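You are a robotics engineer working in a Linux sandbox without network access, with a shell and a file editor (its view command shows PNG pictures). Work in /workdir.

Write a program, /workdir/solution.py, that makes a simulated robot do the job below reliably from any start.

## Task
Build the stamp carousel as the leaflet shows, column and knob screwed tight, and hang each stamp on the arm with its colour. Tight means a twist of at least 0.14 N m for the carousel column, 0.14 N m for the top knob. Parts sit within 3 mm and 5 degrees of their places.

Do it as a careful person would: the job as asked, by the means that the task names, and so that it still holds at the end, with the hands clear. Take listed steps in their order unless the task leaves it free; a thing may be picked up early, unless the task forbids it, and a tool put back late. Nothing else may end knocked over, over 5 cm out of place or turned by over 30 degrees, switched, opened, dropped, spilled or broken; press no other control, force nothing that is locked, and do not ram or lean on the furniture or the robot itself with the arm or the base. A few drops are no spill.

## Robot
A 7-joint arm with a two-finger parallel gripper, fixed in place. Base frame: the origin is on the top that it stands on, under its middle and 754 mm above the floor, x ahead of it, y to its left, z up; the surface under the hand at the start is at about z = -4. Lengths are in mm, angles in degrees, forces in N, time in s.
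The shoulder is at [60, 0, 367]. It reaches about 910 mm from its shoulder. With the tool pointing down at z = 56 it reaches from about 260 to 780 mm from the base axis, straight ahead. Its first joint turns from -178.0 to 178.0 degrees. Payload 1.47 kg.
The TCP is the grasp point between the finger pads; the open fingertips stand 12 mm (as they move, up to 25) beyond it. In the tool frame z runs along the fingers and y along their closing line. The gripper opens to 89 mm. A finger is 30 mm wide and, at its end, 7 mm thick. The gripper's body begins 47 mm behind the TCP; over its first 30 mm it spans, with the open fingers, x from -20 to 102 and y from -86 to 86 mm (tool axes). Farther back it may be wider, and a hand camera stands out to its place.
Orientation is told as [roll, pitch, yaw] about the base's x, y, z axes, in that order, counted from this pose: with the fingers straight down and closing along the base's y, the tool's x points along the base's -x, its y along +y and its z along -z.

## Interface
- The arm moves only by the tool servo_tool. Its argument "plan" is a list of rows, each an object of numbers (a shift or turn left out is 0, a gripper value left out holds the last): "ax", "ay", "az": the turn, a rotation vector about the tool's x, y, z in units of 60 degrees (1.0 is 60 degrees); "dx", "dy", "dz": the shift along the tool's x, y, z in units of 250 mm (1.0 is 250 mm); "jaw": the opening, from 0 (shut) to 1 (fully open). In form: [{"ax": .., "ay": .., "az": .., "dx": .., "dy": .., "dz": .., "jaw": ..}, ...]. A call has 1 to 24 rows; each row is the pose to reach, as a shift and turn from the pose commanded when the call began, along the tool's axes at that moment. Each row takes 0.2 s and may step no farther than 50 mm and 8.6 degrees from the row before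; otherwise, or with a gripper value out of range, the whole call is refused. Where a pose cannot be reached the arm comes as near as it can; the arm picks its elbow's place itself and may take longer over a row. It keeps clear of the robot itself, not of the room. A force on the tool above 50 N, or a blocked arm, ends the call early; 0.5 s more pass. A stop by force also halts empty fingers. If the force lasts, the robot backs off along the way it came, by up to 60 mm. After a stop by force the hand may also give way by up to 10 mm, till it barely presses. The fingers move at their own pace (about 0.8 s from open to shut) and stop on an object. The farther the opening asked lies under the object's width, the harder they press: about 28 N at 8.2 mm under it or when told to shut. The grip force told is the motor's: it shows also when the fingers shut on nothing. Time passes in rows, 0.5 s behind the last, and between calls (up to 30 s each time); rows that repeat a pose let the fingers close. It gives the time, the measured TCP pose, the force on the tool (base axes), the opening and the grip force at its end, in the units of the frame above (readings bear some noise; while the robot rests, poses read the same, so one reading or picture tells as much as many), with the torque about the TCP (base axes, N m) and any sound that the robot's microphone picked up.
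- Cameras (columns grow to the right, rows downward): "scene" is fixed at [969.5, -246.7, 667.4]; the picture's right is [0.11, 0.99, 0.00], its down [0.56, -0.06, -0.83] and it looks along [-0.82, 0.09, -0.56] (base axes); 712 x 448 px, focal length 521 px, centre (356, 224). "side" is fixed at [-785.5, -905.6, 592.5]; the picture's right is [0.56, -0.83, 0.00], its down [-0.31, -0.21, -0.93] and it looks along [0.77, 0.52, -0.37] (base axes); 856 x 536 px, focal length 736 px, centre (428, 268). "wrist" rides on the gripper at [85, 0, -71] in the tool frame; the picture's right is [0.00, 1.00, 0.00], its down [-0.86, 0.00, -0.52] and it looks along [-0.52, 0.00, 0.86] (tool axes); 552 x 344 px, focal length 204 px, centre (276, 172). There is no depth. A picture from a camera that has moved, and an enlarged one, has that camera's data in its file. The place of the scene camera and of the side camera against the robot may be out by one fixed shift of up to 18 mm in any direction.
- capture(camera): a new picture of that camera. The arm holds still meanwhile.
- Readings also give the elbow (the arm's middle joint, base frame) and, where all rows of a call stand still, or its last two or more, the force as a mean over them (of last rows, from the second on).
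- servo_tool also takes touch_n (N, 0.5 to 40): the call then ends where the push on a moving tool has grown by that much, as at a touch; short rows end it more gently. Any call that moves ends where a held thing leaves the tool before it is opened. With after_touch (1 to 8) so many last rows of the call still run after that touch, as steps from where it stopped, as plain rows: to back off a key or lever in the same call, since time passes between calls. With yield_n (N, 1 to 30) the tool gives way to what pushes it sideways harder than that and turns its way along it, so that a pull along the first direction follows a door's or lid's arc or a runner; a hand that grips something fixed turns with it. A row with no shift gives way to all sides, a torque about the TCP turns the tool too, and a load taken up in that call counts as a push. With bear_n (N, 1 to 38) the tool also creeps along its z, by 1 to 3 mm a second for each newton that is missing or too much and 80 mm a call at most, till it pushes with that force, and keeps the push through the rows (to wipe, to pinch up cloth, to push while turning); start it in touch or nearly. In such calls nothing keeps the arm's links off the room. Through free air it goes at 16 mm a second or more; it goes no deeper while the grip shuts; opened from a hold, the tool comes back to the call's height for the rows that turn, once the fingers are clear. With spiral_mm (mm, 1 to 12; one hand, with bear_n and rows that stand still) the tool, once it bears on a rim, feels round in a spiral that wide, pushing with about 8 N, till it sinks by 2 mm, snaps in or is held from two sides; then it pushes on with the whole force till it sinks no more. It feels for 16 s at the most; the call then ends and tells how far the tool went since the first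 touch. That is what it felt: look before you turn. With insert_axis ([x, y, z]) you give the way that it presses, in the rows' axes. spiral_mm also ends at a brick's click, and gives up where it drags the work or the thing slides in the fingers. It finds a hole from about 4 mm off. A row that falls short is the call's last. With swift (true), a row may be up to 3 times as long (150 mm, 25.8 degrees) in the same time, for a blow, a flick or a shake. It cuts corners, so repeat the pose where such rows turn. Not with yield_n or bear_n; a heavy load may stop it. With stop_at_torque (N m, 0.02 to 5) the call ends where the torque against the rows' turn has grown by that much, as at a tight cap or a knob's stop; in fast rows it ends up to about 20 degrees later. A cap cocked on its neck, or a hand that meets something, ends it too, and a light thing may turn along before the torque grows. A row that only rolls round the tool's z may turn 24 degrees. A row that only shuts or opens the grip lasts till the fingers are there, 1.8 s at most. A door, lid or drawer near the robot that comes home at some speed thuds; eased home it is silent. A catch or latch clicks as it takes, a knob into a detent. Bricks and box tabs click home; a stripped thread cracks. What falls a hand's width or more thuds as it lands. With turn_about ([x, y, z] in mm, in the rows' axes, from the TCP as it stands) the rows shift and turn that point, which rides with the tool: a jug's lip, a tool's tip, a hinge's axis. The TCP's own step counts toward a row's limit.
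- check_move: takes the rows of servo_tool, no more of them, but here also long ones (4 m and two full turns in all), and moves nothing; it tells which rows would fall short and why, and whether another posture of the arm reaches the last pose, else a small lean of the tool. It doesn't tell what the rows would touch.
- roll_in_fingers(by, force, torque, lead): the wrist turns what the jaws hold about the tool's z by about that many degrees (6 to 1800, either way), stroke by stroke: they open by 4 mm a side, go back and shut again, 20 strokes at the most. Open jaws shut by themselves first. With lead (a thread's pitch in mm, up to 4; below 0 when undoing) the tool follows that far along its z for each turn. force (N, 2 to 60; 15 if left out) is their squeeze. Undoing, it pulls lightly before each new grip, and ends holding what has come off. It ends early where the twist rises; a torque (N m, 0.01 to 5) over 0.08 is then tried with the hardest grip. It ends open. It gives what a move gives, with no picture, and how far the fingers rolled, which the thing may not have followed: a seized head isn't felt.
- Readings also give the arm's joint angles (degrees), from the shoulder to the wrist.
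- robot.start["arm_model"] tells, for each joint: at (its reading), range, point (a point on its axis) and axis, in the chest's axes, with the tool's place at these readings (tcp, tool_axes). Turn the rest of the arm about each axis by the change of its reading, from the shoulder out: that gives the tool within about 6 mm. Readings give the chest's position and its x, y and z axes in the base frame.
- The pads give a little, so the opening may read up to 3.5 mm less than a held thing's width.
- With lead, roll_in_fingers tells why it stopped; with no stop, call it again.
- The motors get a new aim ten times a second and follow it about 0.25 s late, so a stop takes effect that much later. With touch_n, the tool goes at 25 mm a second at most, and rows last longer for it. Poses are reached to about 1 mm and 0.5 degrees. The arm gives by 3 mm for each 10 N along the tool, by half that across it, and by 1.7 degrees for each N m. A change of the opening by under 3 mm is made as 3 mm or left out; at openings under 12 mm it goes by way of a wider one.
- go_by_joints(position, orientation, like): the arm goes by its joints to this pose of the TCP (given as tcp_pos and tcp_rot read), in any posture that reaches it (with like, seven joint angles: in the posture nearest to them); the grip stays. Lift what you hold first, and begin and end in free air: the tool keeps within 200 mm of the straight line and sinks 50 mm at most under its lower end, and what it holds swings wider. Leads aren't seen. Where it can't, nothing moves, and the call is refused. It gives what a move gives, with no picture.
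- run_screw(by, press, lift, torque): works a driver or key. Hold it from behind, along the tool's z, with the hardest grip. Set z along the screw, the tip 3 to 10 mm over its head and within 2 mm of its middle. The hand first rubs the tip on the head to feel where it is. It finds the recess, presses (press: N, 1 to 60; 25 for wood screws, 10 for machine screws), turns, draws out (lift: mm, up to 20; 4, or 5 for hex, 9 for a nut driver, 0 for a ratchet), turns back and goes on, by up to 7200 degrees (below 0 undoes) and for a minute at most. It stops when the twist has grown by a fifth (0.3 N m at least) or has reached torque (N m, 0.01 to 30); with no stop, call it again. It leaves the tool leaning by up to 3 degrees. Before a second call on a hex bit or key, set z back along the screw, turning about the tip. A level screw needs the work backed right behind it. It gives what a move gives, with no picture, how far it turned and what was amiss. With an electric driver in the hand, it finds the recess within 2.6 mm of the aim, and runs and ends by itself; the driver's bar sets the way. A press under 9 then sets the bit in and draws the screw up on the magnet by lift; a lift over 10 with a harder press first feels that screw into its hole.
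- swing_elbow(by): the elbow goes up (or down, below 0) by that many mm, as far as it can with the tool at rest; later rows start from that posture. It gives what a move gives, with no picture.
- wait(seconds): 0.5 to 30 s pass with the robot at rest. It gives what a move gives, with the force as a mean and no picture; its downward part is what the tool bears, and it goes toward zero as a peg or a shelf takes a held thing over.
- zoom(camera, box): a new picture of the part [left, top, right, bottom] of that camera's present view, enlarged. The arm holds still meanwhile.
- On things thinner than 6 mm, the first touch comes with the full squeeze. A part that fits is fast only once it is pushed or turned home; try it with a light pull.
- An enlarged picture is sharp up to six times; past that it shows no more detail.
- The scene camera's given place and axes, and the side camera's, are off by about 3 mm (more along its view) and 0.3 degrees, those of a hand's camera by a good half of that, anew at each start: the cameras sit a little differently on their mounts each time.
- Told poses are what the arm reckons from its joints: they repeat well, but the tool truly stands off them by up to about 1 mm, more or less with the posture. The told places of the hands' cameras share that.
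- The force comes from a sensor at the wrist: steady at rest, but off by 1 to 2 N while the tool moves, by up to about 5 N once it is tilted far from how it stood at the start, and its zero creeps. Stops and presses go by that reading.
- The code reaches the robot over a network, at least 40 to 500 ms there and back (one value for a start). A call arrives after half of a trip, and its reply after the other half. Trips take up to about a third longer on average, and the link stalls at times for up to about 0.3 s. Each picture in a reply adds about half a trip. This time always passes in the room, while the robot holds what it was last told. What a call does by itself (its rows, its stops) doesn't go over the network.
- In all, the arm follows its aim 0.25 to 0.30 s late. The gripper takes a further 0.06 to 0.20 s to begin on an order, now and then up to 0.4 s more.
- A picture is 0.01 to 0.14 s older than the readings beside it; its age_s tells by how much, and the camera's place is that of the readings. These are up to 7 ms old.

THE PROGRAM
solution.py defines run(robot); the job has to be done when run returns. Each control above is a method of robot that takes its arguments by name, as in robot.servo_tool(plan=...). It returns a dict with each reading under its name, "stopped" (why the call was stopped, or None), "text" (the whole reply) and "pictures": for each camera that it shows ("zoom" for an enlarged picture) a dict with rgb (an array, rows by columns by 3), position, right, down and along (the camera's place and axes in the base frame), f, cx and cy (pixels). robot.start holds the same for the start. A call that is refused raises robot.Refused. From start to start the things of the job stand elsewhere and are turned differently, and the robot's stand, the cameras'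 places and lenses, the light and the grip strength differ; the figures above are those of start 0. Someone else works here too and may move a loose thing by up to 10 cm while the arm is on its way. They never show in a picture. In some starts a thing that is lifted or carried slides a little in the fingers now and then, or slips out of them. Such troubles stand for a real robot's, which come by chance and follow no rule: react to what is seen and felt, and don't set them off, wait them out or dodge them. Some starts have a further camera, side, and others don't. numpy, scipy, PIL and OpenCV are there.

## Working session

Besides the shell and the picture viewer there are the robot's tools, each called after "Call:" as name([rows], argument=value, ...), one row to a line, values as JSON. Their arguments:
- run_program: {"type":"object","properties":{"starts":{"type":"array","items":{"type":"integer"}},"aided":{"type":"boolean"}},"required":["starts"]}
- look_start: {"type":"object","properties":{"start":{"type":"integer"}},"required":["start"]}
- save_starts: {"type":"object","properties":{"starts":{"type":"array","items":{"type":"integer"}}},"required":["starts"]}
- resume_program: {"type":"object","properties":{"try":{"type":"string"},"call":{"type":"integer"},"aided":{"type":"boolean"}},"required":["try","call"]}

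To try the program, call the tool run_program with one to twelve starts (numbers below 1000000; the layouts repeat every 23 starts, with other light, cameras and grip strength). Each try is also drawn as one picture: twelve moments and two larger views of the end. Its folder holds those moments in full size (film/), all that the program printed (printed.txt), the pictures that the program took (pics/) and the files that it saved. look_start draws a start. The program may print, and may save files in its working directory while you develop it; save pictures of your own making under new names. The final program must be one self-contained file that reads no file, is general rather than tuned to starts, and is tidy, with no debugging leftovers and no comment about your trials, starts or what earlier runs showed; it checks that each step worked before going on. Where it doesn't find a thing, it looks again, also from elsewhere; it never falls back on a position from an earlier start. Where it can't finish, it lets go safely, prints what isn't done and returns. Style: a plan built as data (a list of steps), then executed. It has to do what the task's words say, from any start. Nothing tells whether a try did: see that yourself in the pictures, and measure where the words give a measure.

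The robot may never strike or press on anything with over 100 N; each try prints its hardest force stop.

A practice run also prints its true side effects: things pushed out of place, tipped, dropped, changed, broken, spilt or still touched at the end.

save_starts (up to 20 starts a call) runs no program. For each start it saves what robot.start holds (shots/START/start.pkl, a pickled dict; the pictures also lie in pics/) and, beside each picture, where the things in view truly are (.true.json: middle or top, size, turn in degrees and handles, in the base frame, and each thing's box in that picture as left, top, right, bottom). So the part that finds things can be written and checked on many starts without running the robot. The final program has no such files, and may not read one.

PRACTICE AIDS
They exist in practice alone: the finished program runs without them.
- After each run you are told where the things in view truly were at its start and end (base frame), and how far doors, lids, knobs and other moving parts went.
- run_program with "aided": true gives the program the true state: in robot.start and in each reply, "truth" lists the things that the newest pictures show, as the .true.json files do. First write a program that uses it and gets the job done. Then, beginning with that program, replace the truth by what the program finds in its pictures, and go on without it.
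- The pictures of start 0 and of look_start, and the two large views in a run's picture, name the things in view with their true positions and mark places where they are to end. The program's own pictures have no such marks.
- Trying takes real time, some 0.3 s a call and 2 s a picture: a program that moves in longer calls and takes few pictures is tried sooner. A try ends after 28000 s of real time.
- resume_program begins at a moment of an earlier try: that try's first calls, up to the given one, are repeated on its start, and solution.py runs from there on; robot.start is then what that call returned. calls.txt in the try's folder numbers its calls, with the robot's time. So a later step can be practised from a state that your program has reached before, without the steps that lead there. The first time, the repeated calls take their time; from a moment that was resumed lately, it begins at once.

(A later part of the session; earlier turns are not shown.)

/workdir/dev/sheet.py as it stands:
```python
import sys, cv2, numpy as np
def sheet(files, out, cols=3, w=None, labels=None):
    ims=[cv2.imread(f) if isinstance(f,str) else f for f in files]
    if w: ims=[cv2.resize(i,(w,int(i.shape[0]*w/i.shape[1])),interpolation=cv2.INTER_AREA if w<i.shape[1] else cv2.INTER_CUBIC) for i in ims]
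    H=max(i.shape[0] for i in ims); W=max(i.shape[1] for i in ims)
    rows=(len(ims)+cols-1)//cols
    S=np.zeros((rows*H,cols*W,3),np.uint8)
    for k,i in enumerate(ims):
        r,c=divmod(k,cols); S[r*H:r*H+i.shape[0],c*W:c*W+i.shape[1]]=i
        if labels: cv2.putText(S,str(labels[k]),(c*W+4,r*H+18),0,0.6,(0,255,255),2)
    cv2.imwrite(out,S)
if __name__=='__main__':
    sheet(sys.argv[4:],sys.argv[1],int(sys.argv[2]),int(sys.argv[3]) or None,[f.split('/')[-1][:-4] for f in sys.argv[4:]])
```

View /workdir/dev/a.png

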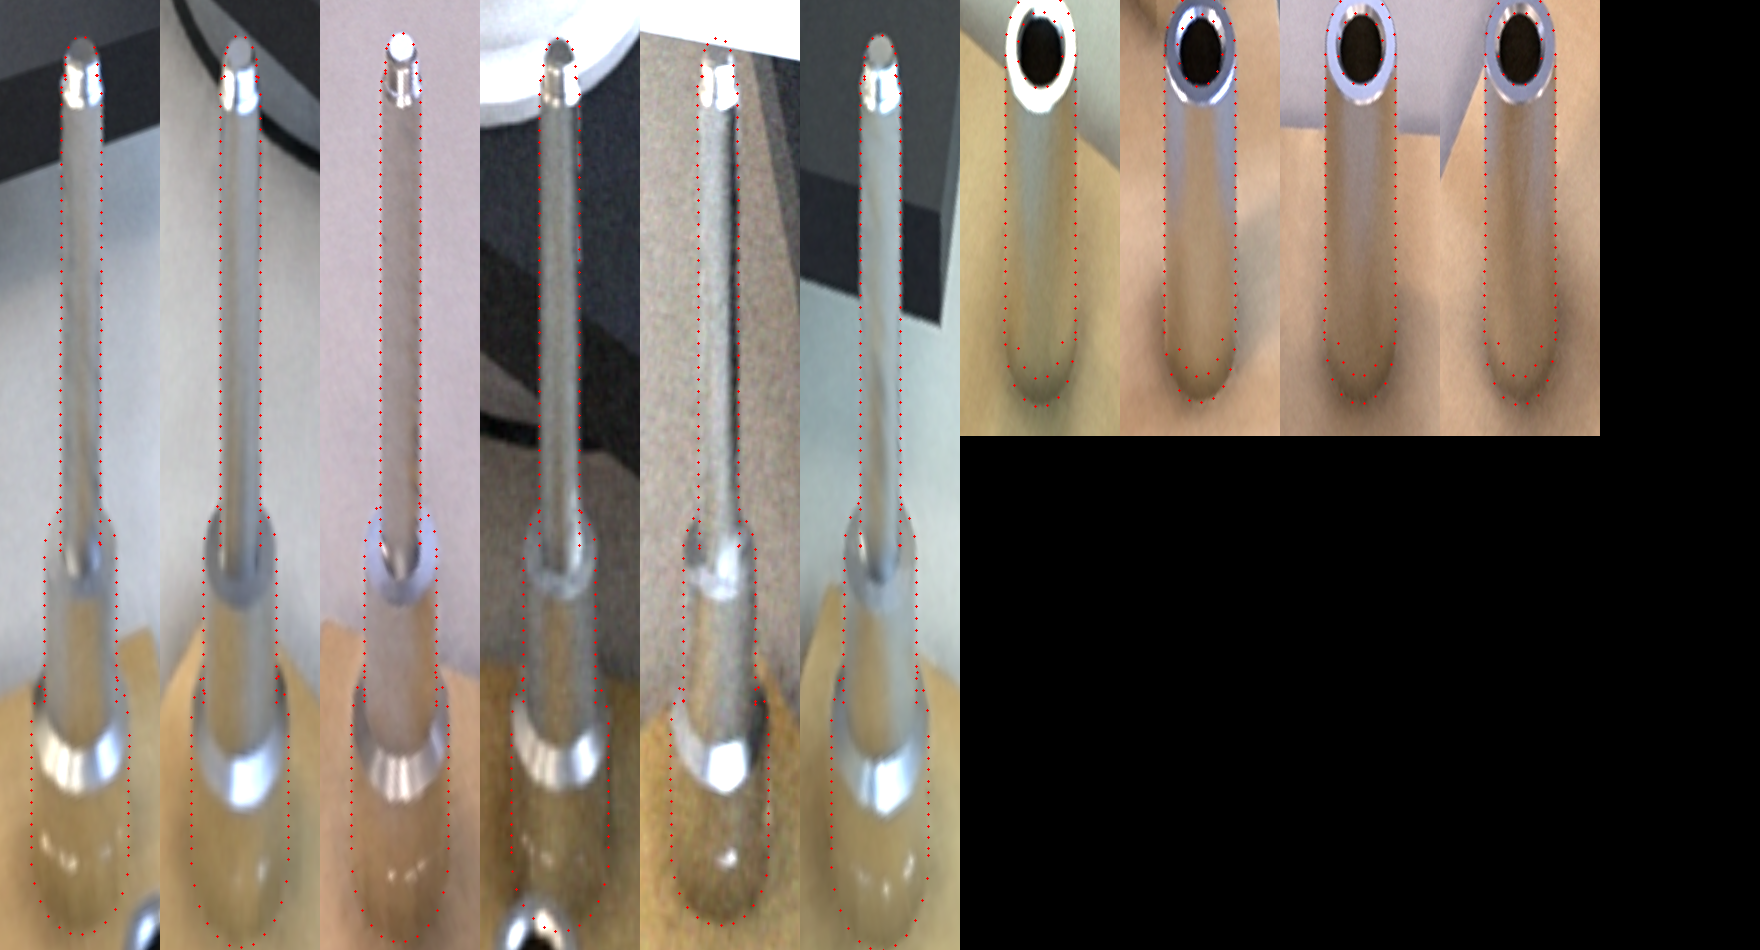

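```bash
cd /workdir && ls && cat src/10_head.py src/20_parts.py
```

```text
dev
pics
runs
shots
solution.py
src
start0
"""Build the stamp carousel as its leaflet shows and hang each stamp on the arm with its colour.

Everything is found with the hand camera by fitting the outlines of the known parts to its
pictures. Lengths are in mm and angles in degrees; a pose is a 4 x 4 matrix in the base frame.
"""
import itertools
from dataclasses import dataclass
from functools import cached_property

import cv2
import numpy as np
from numpy.linalg import inv, norm
from scipy.optimize import least_squares
from scipy.spatial import ConvexHull
from scipy.spatial.transform import Rotation


class Trouble(Exception):
    """A step did not work as it should."""


# ---------------------------------------------------------------- geometry

UP = np.array([0.0, 0.0, 1.0])


def pose_at(position=(0, 0, 0), turn=(0, 0, 0)):
    """Pose from a position and a rotation vector; both may be stacked."""
    position, turn = np.broadcast_arrays(np.array(position, float), np.array(turn, float))
    pose = np.zeros(position.shape[:-1] + (4, 4))
    axes = Rotation.from_rotvec(np.radians(turn).reshape(-1, 3)).as_matrix()
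    pose[..., :3, :3] = axes.reshape(position.shape + (3,))
    pose[..., :3, 3] = position
    pose[..., 3, 3] = 1
    return pose


def spin(angle):
    return pose_at(turn=np.multiply.outer(angle, UP))


def shifted(pose, by):
    return pose_at(by) @ pose


def raised(pose, by):
    return shifted(pose, by * UP)


def carry(pose, points):
    """Points given in a pose's own frame, in the frame that the pose is given in."""
    points = np.asarray(points, float)
    if points.ndim == 1:
        return pose[..., :3, :3] @ points + pose[..., :3, 3]
    return points @ np.swapaxes(pose[..., :3, :3], -1, -2) + pose[..., None, :3, 3]


def turn_of(pose):
    return Rotation.from_matrix(pose[..., :3, :3]).as_rotvec(degrees=True)


def apart(a, b):
    """Distance and angle between two poses."""
    return norm(a[:3, 3] - b[:3, 3]), norm(turn_of(inv(a) @ b))


def between(a, b, share):
    step = inv(a) @ b
    return a @ pose_at(np.multiply.outer(share, step[:3, 3]), np.multiply.outer(share, turn_of(step)))


def tilt_of(pose):
    return np.degrees(np.arccos(np.clip(pose[..., 2, 2], -1, 1)))


def bearing(vector):
    return np.degrees(np.arctan2(vector[..., 1], vector[..., 0]))


def yaw_of(pose):
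    """The turn about the vertical that is left when the pose's tilt is taken out."""
    return np.degrees(np.arctan2(pose[..., 1, 0] - pose[..., 0, 1], pose[..., 0, 0] + pose[..., 1, 1]))


def upright(pose):
    return pose_at(pose[:3, 3], yaw_of(pose) * UP)


def wrapped(angle):
    return (angle + 180) % 360 - 180


def unit(vectors):
    return vectors / np.maximum(norm(vectors, axis=-1, keepdims=True), 1e-9)


def circle(radius, height, angles):
    angles = np.radians(angles)
    return np.stack(np.broadcast_arrays(radius * np.cos(angles), radius * np.sin(angles), height), -1)


def shares(length, pitch):
    """Middles of the equal pieces, none longer than pitch, that a length divides into (0 to 1)."""
    count = max(1, int(np.ceil(length / pitch)))
    return (np.arange(count) + 0.5) / count


def grid(*axes):
    return np.array(list(itertools.product(*axes)), float)


def span(reach, pitch):
    count = int(round(reach / pitch))
    return np.arange(-count, count + 1) * pitch


# ---------------------------------------------------------------- the parts

ARM_THICKNESS = 4.0
FORK = [(-11.6, 6.0), (-11.2, 7.2), (-5.6, 12.2), (1.9, 13.3), (14.9, 12.0), (15.8, 9.2),
        (9.4, 5.75), (4.9, 5.75), (1.2, 7.5), (-2.9, 6.8), (-6.1, 4.0), (-7.3, 0.0)]


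@dataclass(frozen=True)
class Shape:
    """A body of revolution that stands on its origin; a wheel also has four forked arms."""

    profile: tuple          # (radius, height) from the bottom up
    rings: tuple = ()       # circles on the surface that show as edges
    seat: float = 0         # distance of a wheel's fork seats from its axis
    width: float = 0        # where it is gripped
    grip_height: float = 0  # where the fingertips cross its axis
    grip_shift: float = 11  # how far toward their lower corner leaning fingers take it

    @cached_property
    def radii(self):
        return np.array(self.profile, float)[:, 0]

    @cached_property
    def heights(self):
        return np.array(self.profile, float)[:, 1]

    @property
    def height(self):
        return self.heights[-1]

    @property
    def radius(self):
        return self.seat + 18 if self.seat else self.radii.max()

    @property
    def middle(self):
        return self.height / 2 * UP

    @cached_property
    def cloud(self):
        """Points spread over the surface."""
        points = [[self.height * UP]]
        for low, high in itertools.pairwise(np.array(self.profile, float)):
            for r, z in np.linspace(low, high, 2 + int(norm(high - low) / 10)):
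                points.append(circle(r, z, 360 * shares(2 * np.pi * r, min(9, 1.1 * r))))
        if self.seat:
            arm = [(x, y) for x in np.arange(18, self.seat - 10, 8) for y in (-6, 6)]
            arm += [(self.seat + x, side * y) for x, y in FORK[2:5] + [(8, 12.7)] for side in (-1, 1)]
            points += list(carry(spin(np.arange(4) * 90), np.insert(arm, 2, ARM_THICKNESS, axis=1)))
        return np.unique(np.concatenate(points).round(2), axis=0)

    def hides(self, points, eye, margin=-0.25):
        """Which points lie behind this shape as the eye sees it (all in the shape's frame)."""
        rays = unit(eye - points)
        flat = rays[:, :2]
        nearest = -np.sum(points[:, :2] * flat, 1) / np.maximum(np.sum(flat ** 2, 1), 1e-9)
        rise = np.where(abs(rays[:, 2:]) < 1e-6, 1e-6, rays[:, 2:])
        ways = np.c_[(self.heights - points[:, 2:]) / rise, nearest]
        probes = points[:, None] + ways[..., None] * rays[:, None]
        radii = np.c_[np.tile(self.radii, (len(points), 1)),
                      np.interp(probes[:, -1, 2], self.heights, self.radii, left=-99, right=-99)]
        hidden = np.any((ways > 1.2) & (norm(probes[..., :2], axis=2) < radii + margin), axis=1)
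        if self.seat:
            way = (ARM_THICKNESS / 2 - points[:, 2:]) / rise
            across, along = np.sort(abs(points + way * rays)[:, :2], axis=1).T
            half_width = np.where(along > self.seat - 12, 13.5, 6.5) + margin
            hidden |= (way[:, 0] > 6) & (along < self.seat + 16 + margin) & (across < half_width)
        return hidden

    def outline(self, eye, pitch):
        """Points on the edges that the eye sees, and the edges' directions there."""
        edges = [*self._round_edges(eye, pitch), *self._arm_edges(eye, pitch)]
        points = np.concatenate([p for p, _ in edges])
        directions = np.concatenate([np.broadcast_to(d, p.shape) for p, d in edges])
        seen = ~self.hides(points, eye)
        return points[seen], unit(directions[seen])

    def _round_edges(self, eye, pitch):
        distance, toward = norm(eye[:2]) + 1e-6, bearing(eye)
        corners = np.array([(0, 0), *self.profile, (0, self.height)], float)

        def faces(k, angles):
            (r, z), (dr, dz) = corners[k], corners[k + 1] - corners[k]
            return dz * (distance * np.cos(np.radians(angles - toward)) - r) > dr * (eye[2] - z)

        for k, (r, z) in enumerate(self.profile, 1):
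            angles = 360 * shares(2 * np.pi * r, pitch)
            if (r, z) not in self.rings:
                angles = angles[faces(k - 1, angles) != faces(k, angles)]
                yield circle(r, z, angles), circle(1, 0, angles + 90)
            dr, dz = corners[k + 1] - corners[k]
            cosine = (r + dr * (eye[2] - z) / dz) / distance if dz else 2
            for side in (-1, 1) if abs(cosine) < 1 else ():
                angle, part = toward + side * np.degrees(np.arccos(cosine)), shares(dz, pitch)
                yield circle(r + dr * part, z + dz * part, angle), circle(dr, dz, angle)
        for r, z in self.rings:
            angles = 360 * shares(2 * np.pi * r, pitch)
            yield circle(r, z, angles), circle(1, 0, angles + 90)

    def _arm_edges(self, eye, pitch):
        half = np.array([(11, 6, 0)] + [(self.seat + x, y, 0) for x, y in FORK])
        for turn in spin(np.arange(4) * 90) if self.seat else ():
            for a, b in itertools.pairwise(carry(turn, np.r_[half, half[-2::-1] * (1, -1, 1)])):
                wall_shows = np.cross(UP, b - a) @ (eye - a) > 0
                level = ARM_THICKNESS * (wall_shows != (eye[2] > 0))
                yield a + np.outer(shares(norm(b - a), pitch), b - a) + level * UP, b - a


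def stamp_shape(radius, shoulder):
    profile = ((radius - 1, 0), (radius - 1, 2), (radius, 2), (radius, shoulder), (4.5, 21), (4.5, 45),
               (9.5, 50), (11.5, 51.5), (11.5, 63.5), (9, 67))
    return Shape(profile, width=23, grip_height=52.5)


def wheel_shape(seat):
    return Shape(((12, 0), (12, 22)), ((5.6, 21.5),), seat, width=24, grip_height=9.5, grip_shift=3)


FOOT = Shape(((69, 0), (69, 9), (15.5, 14), (13, 20), (4, 20), (4, 25.5), (3, 28)), ((4, 20),))
COLUMN = Shape(((12.2, 0), (12.2, 31), (9, 36), (9, 75), (5, 75), (5, 191), (4, 192.5), (4, 198), (3, 200.5)),
               width=10, grip_height=166)
SPACER = Shape(((8.75, 0), (8.75, 72)), ((5.6, 71.5), (5.6, 0.5)), width=17.6, grip_height=50)
KNOB = Shape(((14, 0), (14, 16), (9, 21)), width=28, grip_height=4.5)
LARGE_WHEEL, SMALL_WHEEL = wheel_shape(64), wheel_shape(40)
LARGE_STAMP, SMALL_STAMP = stamp_shape(18, 14), stamp_shape(12, 14)

# The colours of a wheel's arms, anticlockwise from its x axis. The leaflet's view from above
# has the two lists lying over each other.
ARM_COLOURS = {"large wheel": ("red", "blue", "green", "yellow"),
               "small wheel": ("orange", "purple", "teal", "white")}
SHAPES = {"foot": FOOT, "column": COLUMN, "large wheel": LARGE_WHEEL, "spacer": SPACER,
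          "small wheel": SMALL_WHEEL, "knob": KNOB,
          **{f"{colour} stamp": LARGE_STAMP for colour in ARM_COLOURS["large wheel"]},
          **{f"{colour} stamp": SMALL_STAMP for colour in ARM_COLOURS["small wheel"]}}
STACK = {"column": 20, "large wheel": 95, "spacer": 117, "small wheel": 189, "knob": 212.5}
THREAD_LENGTH = {"column": 4.5, "knob": 7.5}
THREAD_PITCH = 1.25
STAMP_HANGS_AT = 47.8  # the height on a stamp that rests on the top of its fork
BOARD_SIZE = (180, 60, 12)
PEG_HEIGHT = 19


@dataclass(eq=False)
class Part:
    name: str
    shape: Shape
    pose: np.ndarray = None
    mounted: bool = False

    @property
    def middle(self):
        return carry(self.pose, self.shape.middle)

    @property
    def cloud(self):
        return carry(self.pose, self.shape.cloud)
```

```bash
cd /workdir && cat src/30_robot.py src/40_view.py && cat dev/v.py dev/util.py
```

```text
# ---------------------------------------------------------------- the robot

FULL_GAP = 89.0
PALM = 46.0  # behind the TCP
FINGERS_DOWN = pose_at(turn=(180, 0, 0))  # with the camera toward +x
ZERO_ORIENTATION = np.diag([-1.0, 1.0, -1.0])
PLATE = np.array([(-140, -135), (140, -135), (140, 215), (-140, 215)], float)
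PLATE_TOP = 100.0
POLE = np.array([-100.0, 170.0])


def fingertip(gap):
    """How far the fingertips stand beyond the TCP at this opening."""
    return 25 - (gap - 14) ** 2 / 433


def hand_axes(heading, lean):
    """Fingers down with the camera toward the heading; the hand leans toward the camera by lean."""
    return spin(heading) @ pose_at(turn=np.multiply.outer(lean, (0, 1, 0))) @ FINGERS_DOWN


def hand_boxes(gap):
    """Lower and upper corners of boxes that hold the hand; the last two are the camera's."""
    half, tip = gap / 2, fingertip(gap)
    finger = np.array([[(-16, half, tip - 40), (16, half + 7, tip)],
                       [(-9, half, tip - 45), (9, half + 14, tip - 7)],
                       [(-16, half, -PALM), (16, half + 20, tip - 35)],
                       [(-7, half, -65 - 0.3 * gap), (7, 55 + 0.36 * gap, tip - 47)]])
    body = [[(-25, -51, -83), (25, 51, -PALM)], [(-37, -51, -150), (37, 51, -83)],
            [(-48, -55, -290), (48, 55, -150)], [(-55, -19, -125), (-28, 19, -83)],
            [(30, -8, -125), (85, 8, -88)], [(77, -18, -99), (110, 18, -66)]]
    return np.concatenate([finger, np.sort(finger * (1, -1, 1), axis=1), body])


class OpenFingers:
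    """The edges of the fully open fingers that the hand camera sees against the background."""

    middle = np.zeros(3)
    EDGES = np.array([[(-11, 44.4, 12.3), (11, 44.4, 12.3)], [(-14.5, 44.4, -22), (-14.5, 44.4, 9)],
                      [(16, 51.4, -6), (16, 51.4, 8)]])

    def outline(self, eye, pitch):
        start, end = np.r_[self.EDGES, self.EDGES * (1, -1, 1)].swapaxes(0, 1)
        points = start + np.multiply.outer(shares(40, pitch), end - start)
        return points.reshape(-1, 3), np.tile(unit(end - start), (len(points), 1))


def length_to_segment(points, a, b):
    share = np.clip(np.sum((points - a) * (b - a), -1) / np.sum((b - a) ** 2 + 1e-9, -1), 0, 1)
    return norm(points - a - share[..., None] * (b - a), axis=-1)


class Chain:
    """The arm's kinematics, for many postures at once."""

    def __init__(self, start):
        model = start["arm_model"]
        chest = np.array(start["chest position"])
        self.rest, self.limits = np.array(model["at"]), np.array(model["range"])
        self.points, self.axes = model["point"] + chest, unit(np.array(model["axis"]))
        self.tool = pose_at(model["tcp"] + chest, turn_of(np.array(model["tool_axes"]).T))
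        self.shoulder = self.points[0]

    def forward(self, joints):
        """Tool poses, and a point and the axis of each joint."""
        link, points, axes = np.eye(4), [], []
        for point, axis, angle in zip(self.points, self.axes, (joints - self.rest).T):
            link = link @ pose_at(point, np.outer(angle, axis)) @ pose_at(-point)
            points.append(carry(link, point))
            axes.append(link[:, :3, :3] @ axis)
        return link @ self.tool, np.stack(points, 1), np.stack(axes, 1)

    def solve(self, goals, swivel, joints=None):
        """Postures for the goals with the third joint near swivel, and how awkward each one is."""
        rounds = 12
        if joints is None:
            rounds, outward = 35, bearing(goals[:, :3, 3] - self.shoulder)
            joints = np.tile([0.0, -10, 0, 130, 0, 55, 0], (len(goals), 1))
            joints[:, 0], joints[:, 6] = outward, wrapped(outward - yaw_of(goals @ FINGERS_DOWN))
        for left in range(rounds, -1, -1):
            tools, points, axes = self.forward(joints)
            miss = np.c_[(goals - tools)[:, :3, 3] / 5, turn_of(goals @ inv(tools))]
            sweep = np.radians(np.cross(axes, tools[:, None, :3, 3] - points)) / 5
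            transposed = np.concatenate([sweep, axes], 2)
            jacobian = transposed.swapaxes(1, 2)
            wish = np.zeros(joints.shape + (1,))
            if left > 4:
                wish[:, 2, 0], wish[:, 4, 0] = 0.5 * (swivel - joints[:, 2]), -0.2 * joints[:, 4]
            gain = np.linalg.solve(jacobian @ transposed + 1e-3 * np.eye(6), miss[..., None] - jacobian @ wish)
            step = (wish + transposed @ gain)[..., 0]
            joints = joints + step * 15 / np.maximum(15, abs(step).max(1, keepdims=True))
        return joints, np.where(norm(miss, axis=1) < 0.2, self.awkwardness(joints, points, axes), np.inf)

    def awkwardness(self, joints, points, axes):
        """Grows as a posture nears a joint's end, full stretch or the robot's own body."""
        elbow, wrist, flange = points[:, 3], points[:, 4], points[:, 6]
        housing = elbow + 30 * (unit(wrist - elbow) - axes[:, 3])
        trunk = self.shoulder * (1, 1, 0), self.shoulder
        play = np.minimum(joints - self.limits[:, 0], self.limits[:, 1] - joints)
        room = np.c_[(play - (5, 3, 5, 1.5, 5, 5, 8)) / (25, 20, 25, 8, 90, 25, 35),
                     (length_to_segment(wrist, *trunk) - 132) / 30,
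                     (length_to_segment(flange, *trunk) - 135) / 30,
                     (646 - norm(wrist - self.shoulder, axis=1)) / 25,
                     (length_to_segment(POLE, self.shoulder[:2], housing[:, :2]) - 125) / 45,
                     (elbow[:, 2] - 300) / 80]
        cost = 4 * np.sum(np.clip(1 - room, 0, 1) ** 2, 1) + (abs(joints[:, 2]) + abs(joints[:, 4])) / 60
        return np.where(room.min(1) > 0, cost + abs(joints[:, 6]) / 200, np.inf)


class Arm:
    """Moves the robot and keeps its latest readings."""

    def __init__(self, robot):
        self.robot, self.reading = robot, robot.start

    @property
    def pose(self):
        turn = Rotation.from_euler("xyz", self.reading["tcp_rot"], degrees=True).as_matrix()
        return pose_at(self.reading["tcp_pos"], turn_of(turn @ ZERO_ORIENTATION))

    @property
    def joints(self):
        return np.array(self.reading["joint angles"])

    @property
    def gap(self):
        return self.reading["finger_gap"]

    @property
    def force(self):
        return np.array(self.reading.get("mean force", self.reading["force"]))

    @property
    def twist(self):
        """The torque that works against a clockwise turn about the vertical."""
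        return self.reading["ft_torque"][2]

    @staticmethod
    def rows(steps):
        return [dict(zip(("dx", "dy", "dz", "ax", "ay", "az"), np.r_[step[:3, 3] / 250, turn_of(step) / 60].tolist()))
                for step in steps]

    def servo(self, plan, **options):
        """Runs rows; tells whether they ran to their end."""
        self.reading = self.robot.servo_tool(plan=plan, **options)
        return not self.reading["stopped"]

    def follow(self, path, pace=45, **options):
        """Goes straight from pose to pose, at most pace mm a row; tells whether it got there."""
        poses = []
        for a, b in itertools.pairwise([self.pose, *path]):
            distance, angle = apart(a, b)
            count = int(max(distance / pace, angle / 7.2)) + 1
            poses += list(between(a, b, np.arange(1, count + 1) / count))
        while poses:
            steps = inv(self.pose) @ np.array(poses[:24])
            steps = steps[np.maximum.accumulate(norm(turn_of(steps), axis=1)) < 95]
            if np.any(np.array(apart(np.eye(4), steps[0])) > (50, 8.6)) or not self.servo(self.rows(steps), **options):
                return False
            del poses[:len(steps)]
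        return apart(self.pose, path[-1])[0] < 4

    def settle(self, goal):
        """Takes out what is left of a move's error."""
        for _ in range(3):
            distance, angle = apart(self.pose, goal)
            if distance < 0.3 and angle < 0.15:
                break
            self.follow([goal], pace=10)

    def can_follow(self, path):
        picks = np.unique(np.linspace(0, len(path) - 1, 24).round().astype(int))
        reply = self.robot.check_move(plan=self.rows(inv(self.pose) @ np.array(path)[picks]))
        return "fall short" not in reply["text"]

    def take_posture(self, goal, joints):
        angles = Rotation.from_matrix(goal[:3, :3] @ ZERO_ORIENTATION).as_euler("xyz", degrees=True)
        try:
            self.reading = self.robot.go_by_joints(position=goal[:3, 3].tolist(), orientation=angles.tolist(),
                                                   like=joints.tolist())
        except self.robot.Refused:
            return False
        return not self.reading["stopped"]

    def set_gap(self, gap):
        self.servo([{"jaw": float(min(1, gap / FULL_GAP))}])

    def roll(self, angle, pace=23, lead=0, **options):
        """Turns clockwise about the tool's own axis; tells whether it turned all the way."""
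        angles = np.linspace(0, angle, int(abs(angle) / pace) + 2)[1:].tolist()
        return self.servo([{"az": a / 60, "dz": lead * a / 360 / 250} for a in angles], **options)

    def rest(self):
        self.reading = self.robot.wait(seconds=0.5)


# ---------------------------------------------------------------- pictures

# Colours as logarithms of their red, green and blue against those of the desk.
COLOURS = {"red": (0.0, -1.2, -1.3), "blue": (-1.2, -0.8, 0.0), "green": (-1.2, -0.4, -0.9),
           "yellow": (0.1, -0.1, -1.4), "orange": (0.1, -0.5, -1.4), "purple": (-0.6, -1.1, -0.1),
           "teal": (-1.3, -0.3, -0.3), "white": (0.0, 0.0, 0.0)}


def darker(tones):
    return -tones.max(-1) / 3


def more_vivid(tones):
    return np.ptp(tones, axis=-1) / 2


def warmer(tones):
    return (tones[..., 0] - tones[..., 2]) / 2


def camera_pose(picture):
    axes = np.c_[picture["right"], picture["down"], picture["along"]]
    return pose_at(picture["position"], turn_of(axes))


def sample(image, pixels):
    """The image's values at the pixels; zero outside of it."""
    places = pixels.reshape(len(pixels), -1, 2).astype(np.float32)
    return cv2.remap(image, places, None, cv2.INTER_LINEAR).reshape(pixels.shape[:-1] + image.shape[2:])


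def colour_distance(seen, name):
    """How far a colour lies from a named one, whatever its brightness."""
    seen, named = seen - np.mean(seen), COLOURS[name] - np.mean(COLOURS[name])
    return norm(seen / max(norm(seen), 0.35) - named / max(norm(named), 0.35))


@dataclass
class Sighting:
    """Where a shape fits a picture, the share of its outline that shows, and the edges found."""

    pose: np.ndarray
    quality: float = 0
    points: np.ndarray = None
    pixels: np.ndarray = None
    normals: np.ndarray = None

    def misses(self, view, pose):
        """How far from the edges, in pixels, the outline runs with the shape at that pose."""
        return np.sum((view.pixels(carry(pose, self.points)) - self.pixels) * self.normals, -1)


class View:
    """One picture of the hand camera."""

    def __init__(self, picture, correction, mount, hand):
        self.told = camera_pose(picture)
        self.camera, self.tool = self.told @ correction, self.told @ inv(mount)
        self.focal, self.centre = picture["f"], np.array([picture["cx"], picture["cy"]]) - 0.5
        self.image = picture["rgb"].astype(np.float32)
        self.free = np.zeros(self.image.shape[:2], np.float32)
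        self.free[3:-3, 3:-3] = 1
        for box in hand:
            corners = self.pixels(carry(self.tool, grid(*box.T)))
            cv2.fillConvexPoly(self.free, cv2.convexHull(corners.round().astype(np.int32)), 0)

    @property
    def eye(self):
        return self.camera[:3, 3]

    def pixels(self, points):
        local = carry(inv(self.camera), points)
        return self.centre + self.focal * local[..., :2] / np.maximum(local[..., 2:], 1)

    def scale(self, point):
        """Pixels to a millimetre at that point."""
        return self.focal / max(carry(inv(self.camera), point)[2], 1)

    def point_at(self, pixel, height):
        ray = self.camera[:3, :3] @ np.r_[(pixel - self.centre) / self.focal, 1]
        return self.eye + ray * (height - self.eye[2]) / ray[2]

    def shows(self, points, others=()):
        """Which points are in the picture and not behind the hand or the other parts."""
        seen = sample(self.free, self.pixels(points)) > 0.99
        for part in others:
            local = inv(part.pose)
            seen &= ~part.shape.hides(carry(local, points), carry(local, self.eye), margin=1)
        return seen

    def slopes(self, blur):
        """The picture's gradient, as products xx, xy and yy summed over the colours."""
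        smooth = cv2.GaussianBlur(self.image, (0, 0), blur)
        x, y = cv2.Sobel(smooth, -1, 1, 0, scale=blur / 8), cv2.Sobel(smooth, -1, 0, 1, scale=blur / 8)
        return np.dstack([np.mean(product, 2) for product in (x * x, x * y, y * y)])

    def edges(self, shape, pose, others, pitch):
        """The visible outline: points in the shape's frame, their pixels, and normals in the picture."""
        points, directions = shape.outline(carry(inv(pose), self.eye), pitch)
        seen = self.shows(carry(pose, points), others)
        pixels = self.pixels(carry(pose, points[seen]))
        along = unit(self.pixels(carry(pose, (points + 0.1 * directions)[seen])) - pixels)
        return points[seen], pixels, along[:, ::-1] * (1, -1), seen.mean()

    @staticmethod
    def across(slopes, normals):
        """Squared gradient along the normals, and how much it looks like an edge there (-1 to 1)."""
        x, y = normals.T
        square = np.sum(slopes * np.c_[x * x, 2 * x * y, y * y][:, None], 2)
        total = slopes[..., 0] + slopes[..., 2]
        return np.maximum(square, 0), (2 * square - total) / (total + 12)

    def match(self, shape, poses, reach, others=()):
        """The one of the poses, shifted sideways by up to reach, whose outline shows best."""
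        cell = max(1, self.scale(carry(poses[0], shape.middle)))
        slopes, best, best_score = self.slopes(cell * 0.8), poses[0], 0
        shifts = cell * grid(span(reach, 1), span(reach, 1))
        for pose in poses:
            _, pixels, normals, share = self.edges(shape, pose, others, 4)
            if share > 0.3:
                scores = self.across(sample(slopes, pixels[:, None] + shifts), normals)[1].mean(0) * share ** 0.25
                if scores.max() > best_score:
                    middle = carry(pose, shape.middle)
                    goal = self.point_at(self.pixels(middle) + shifts[scores.argmax()], middle[2])
                    best, best_score = shifted(pose, goal - middle), scores.max()
        return best

    def fit(self, shape, pose, play, others=(), frame=None):
        """Draws the outline onto the picture's edges.

        play tells how far the shape is apt to be off, along and about the axes of the frame.
        """
        frame = pose_at(pose[:3, 3]) if frame is None else frame
        scale, slopes = self.scale(carry(pose, shape.middle)), self.slopes(1)
        tolerance = np.hypot(0.5, 0.25 * scale)

        def moved(steps):
            return frame @ pose_at((steps * play)[..., :3], (steps * play)[..., 3:]) @ inv(frame) @ pose

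        step = np.zeros(6)
        for reach in (2.5, 1.8, 1.2, 0.8, 0.8):
            points, pixels, normals, share = self.edges(shape, moved(step), others, 2)
            if share < 0.2:
                return Sighting(pose)
            offsets = span(reach * scale + 1.5, 0.5)
            square, likeness = self.across(sample(slopes, pixels[:, None] + offsets[:, None] * normals[:, None]), normals)
            low, mid, high = np.sqrt(square[:, :-2]), np.sqrt(square[:, 1:-1]), np.sqrt(square[:, 2:])
            merit = (mid >= low) * (mid > high) * (likeness[:, 1:-1] > 0.2) * mid ** 0.5
            pick = np.arange(len(points)), np.argmax(merit * np.exp(-(offsets[1:-1] / offsets[-1]) ** 2), 1)
            found = merit[pick] > 0
            peak = offsets[1:-1][pick[1]] + 0.25 * (high - low)[pick] / np.maximum(2 * mid - low - high, 1e-6)[pick]
            sighting = Sighting(pose, 0, points[found], (pixels + peak[:, None] * normals)[found], normals[found])
            for _ in range(4):
                misses = sighting.misses(self, moved(step + np.r_[np.zeros((1, 6)), np.eye(6)] / 100)) / tolerance
                jacobian, weights = (misses[1:] - misses[0]) * 100, 0.25 / (1 + (0.8 * misses[0] / reach) ** 2)
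                step -= np.linalg.solve(jacobian * weights @ jacobian.T + np.eye(6), jacobian @ (weights * misses[0]) + step)
        sighting.pose = moved(step)
        sighting.quality = np.sum(abs(sighting.misses(self, sighting.pose)) < 2 * tolerance) / len(points)
        return sighting

    @cached_property
    def tones(self):
        return np.log(self.image + 12)

    def tone_at(self, points, others=()):
        seen = self.shows(points, others)
        return np.median(sample(self.tones, self.pixels(points[seen])), 0) if seen.any() else None

    def spots(self, contrast, height, radius, Q=0.3, B=0.5):
        """Places at that height with a patch of that size that stands out from the desk all round."""
        across = span(560, radius / 4)
        places = np.dstack(np.broadcast_arrays(self.eye[0] + across[:, None], self.eye[1] + across, height))
        pixels = self.pixels(places)
        plan = sample(self.tones, np.clip(pixels, 0, np.array(self.free.shape[::-1]) - 1))
        inner, outer = cv2.GaussianBlur(plan, (0, 0), 1.6), cv2.GaussianBlur(plan, (0, 0), 0.5)
        steps = circle(6.4, 0, np.arange(0, 360, 30))[:, :2].round().astype(int)
        ring = np.array([np.roll(outer, step, (0, 1)) for step in steps])
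        light = ring.min(-1) > np.quantile(self.tones.min(-1)[self.free > 0], 0.9) - B
        score = np.quantile(contrast(inner - ring) * light, Q, axis=0)
        peaks = (score == cv2.dilate(score, np.ones((7, 7)))) & (score * sample(self.free, pixels) > 0.1)
        return places[peaks][np.argsort(-score[peaks])], -np.sort(-score[peaks])


import sys,glob,pickle,time
sys.path.insert(0,'/workdir/dev')
from sheet import sheet
import numpy as np
np.set_printoptions(precision=2,suppress=True,linewidth=170)
exec(compile(''.join(open(f).read() for f in sorted(glob.glob('/workdir/src/*.py'))),'sol','exec'))
RUNS={int(f.split('start')[1].split('/')[0]):f for f in sorted(glob.glob('/workdir/runs/011_start*/views.pkl'))}
def data(i):
    out,tr,st=pickle.load(open(RUNS[i],'rb'))
    class R: start=st
    mount=inv(Arm(R).pose)@camera_pose(st['pictures']['wrist'])
    return out,tr,st,mount
def shape_of(t):
    n=t['name']
    if 'stamp' in n: return LARGE_STAMP if t['size'][0]>30 else SMALL_STAMP
    for k in SHAPES:
        if k in n: return SHAPES[k]
def pose_of(t):
    return pose_at(t['centre'][:2]+[t['foot_top_z'][0]],t['yaw']*UP)
def draw(view,shape,pose,s=None,others=(),up=1,crop=None):
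    im=cv2.resize(view.image.astype(np.uint8)[:,:,::-1],None,fx=up,fy=up,interpolation=cv2.INTER_CUBIC).copy()
    _,px,n,sh=view.edges(shape,pose,others,2)
    for p in px: cv2.circle(im,tuple(((p+.5)*up-.5).round().astype(int).tolist()),0 if up<2 else 1,(0,0,255),-1)
    if s is not None and s.pixels is not None:
        for p in s.pixels: cv2.circle(im,tuple(((p+.5)*up-.5).round().astype(int).tolist()),0 if up<2 else 1,(0,255,0),-1)
    if crop and len(px):
        lo=np.maximum((px.min(0)-crop)*up,0).astype(int); hi=((px.max(0)+crop)*up).astype(int); im=im[lo[1]:hi[1],lo[0]:hi[0]]
    return im
import json,cv2,numpy as np,glob,pickle
from sheet import sheet
def load(f):
    f=f[:-4] if f.endswith('.png') else f
    j=json.load(open(f+'.json')); p={k:(np.array(v) if isinstance(v,list) else v) for k,v in j.items()}
    p['rgb']=cv2.imread(f+'.png')[:,:,::-1].copy(); return p
def proj(p,P):
    d=np.asarray(P,float)-p['position']; z=d@p['along']
    return np.stack([p['cx']+p['f']*(d@p['right'])/z,p['cy']+p['f']*(d@p['down'])/z],-1)
def back(p,uv,z):
    d=p['along']+p['right']*(uv[0]-p['cx'])/p['f']+p['down']*(uv[1]-p['cy'])/p['f']
    return p['position']+d*(z-p['position'][2])/d[2]
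def rect(p,O,U,V,ur,vr,s,grid=10,gamma=0.7):
    u=np.arange(ur[0],ur[1],1/s); v=np.arange(vr[1],vr[0],-1/s)
    P=np.array(O,float)+u[None,:,None]*np.array(U,float)+v[:,None,None]*np.array(V,float)
    m=(proj(p,P)-0.5).astype(np.float32)
    im=cv2.remap(p['rgb'],m[...,0],m[...,1],cv2.INTER_CUBIC)[:,:,::-1]
    im=(255*(im/255.)**gamma).astype(np.uint8).copy(); o=im.copy()
    if grid:
        for g in range(int(np.ceil(ur[0]/grid))*grid,int(ur[1]),grid):
            x=int(round((g-ur[0])*s)); cv2.line(o,(x,0),(x,len(v)),(0,255,255),1)
        for g in range(int(np.ceil(vr[0]/grid))*grid,int(vr[1]),grid):
            y=int(round((vr[1]-g)*s)); cv2.line(o,(0,y),(len(u),y),(0,255,255),1)
        im=cv2.addWeighted(im,.72,o,.28,0)
        for g in range(int(np.ceil(ur[0]/grid))*grid,int(ur[1]),grid):
            cv2.putText(im,str(g),(int((g-ur[0])*s)+1,10),0,.35,(0,0,255),1)
        for g in range(int(np.ceil(vr[0]/grid))*grid,int(vr[1]),grid):
            cv2.putText(im,str(g),(0,int((vr[1]-g)*s)-1),0,.35,(0,0,255),1)
    return im
def vrect(p,O,ur,vr,s,grid=10,**k):
    d=np.array(O,float)-p['position']; d[2]=0; d/=np.linalg.norm(d)
    return rect(p,O,[d[1],-d[0],0],[0,0,1],ur,vr,s,grid,**k)
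def truth(i):
    T={}
    for f in sorted(glob.glob(f'/workdir/shots/{i}/pics/*.true.json')):
        for t in json.load(open(f))['things']: T[(t['name'],tuple(t['centre']))]=t
    return list(T.values())
```

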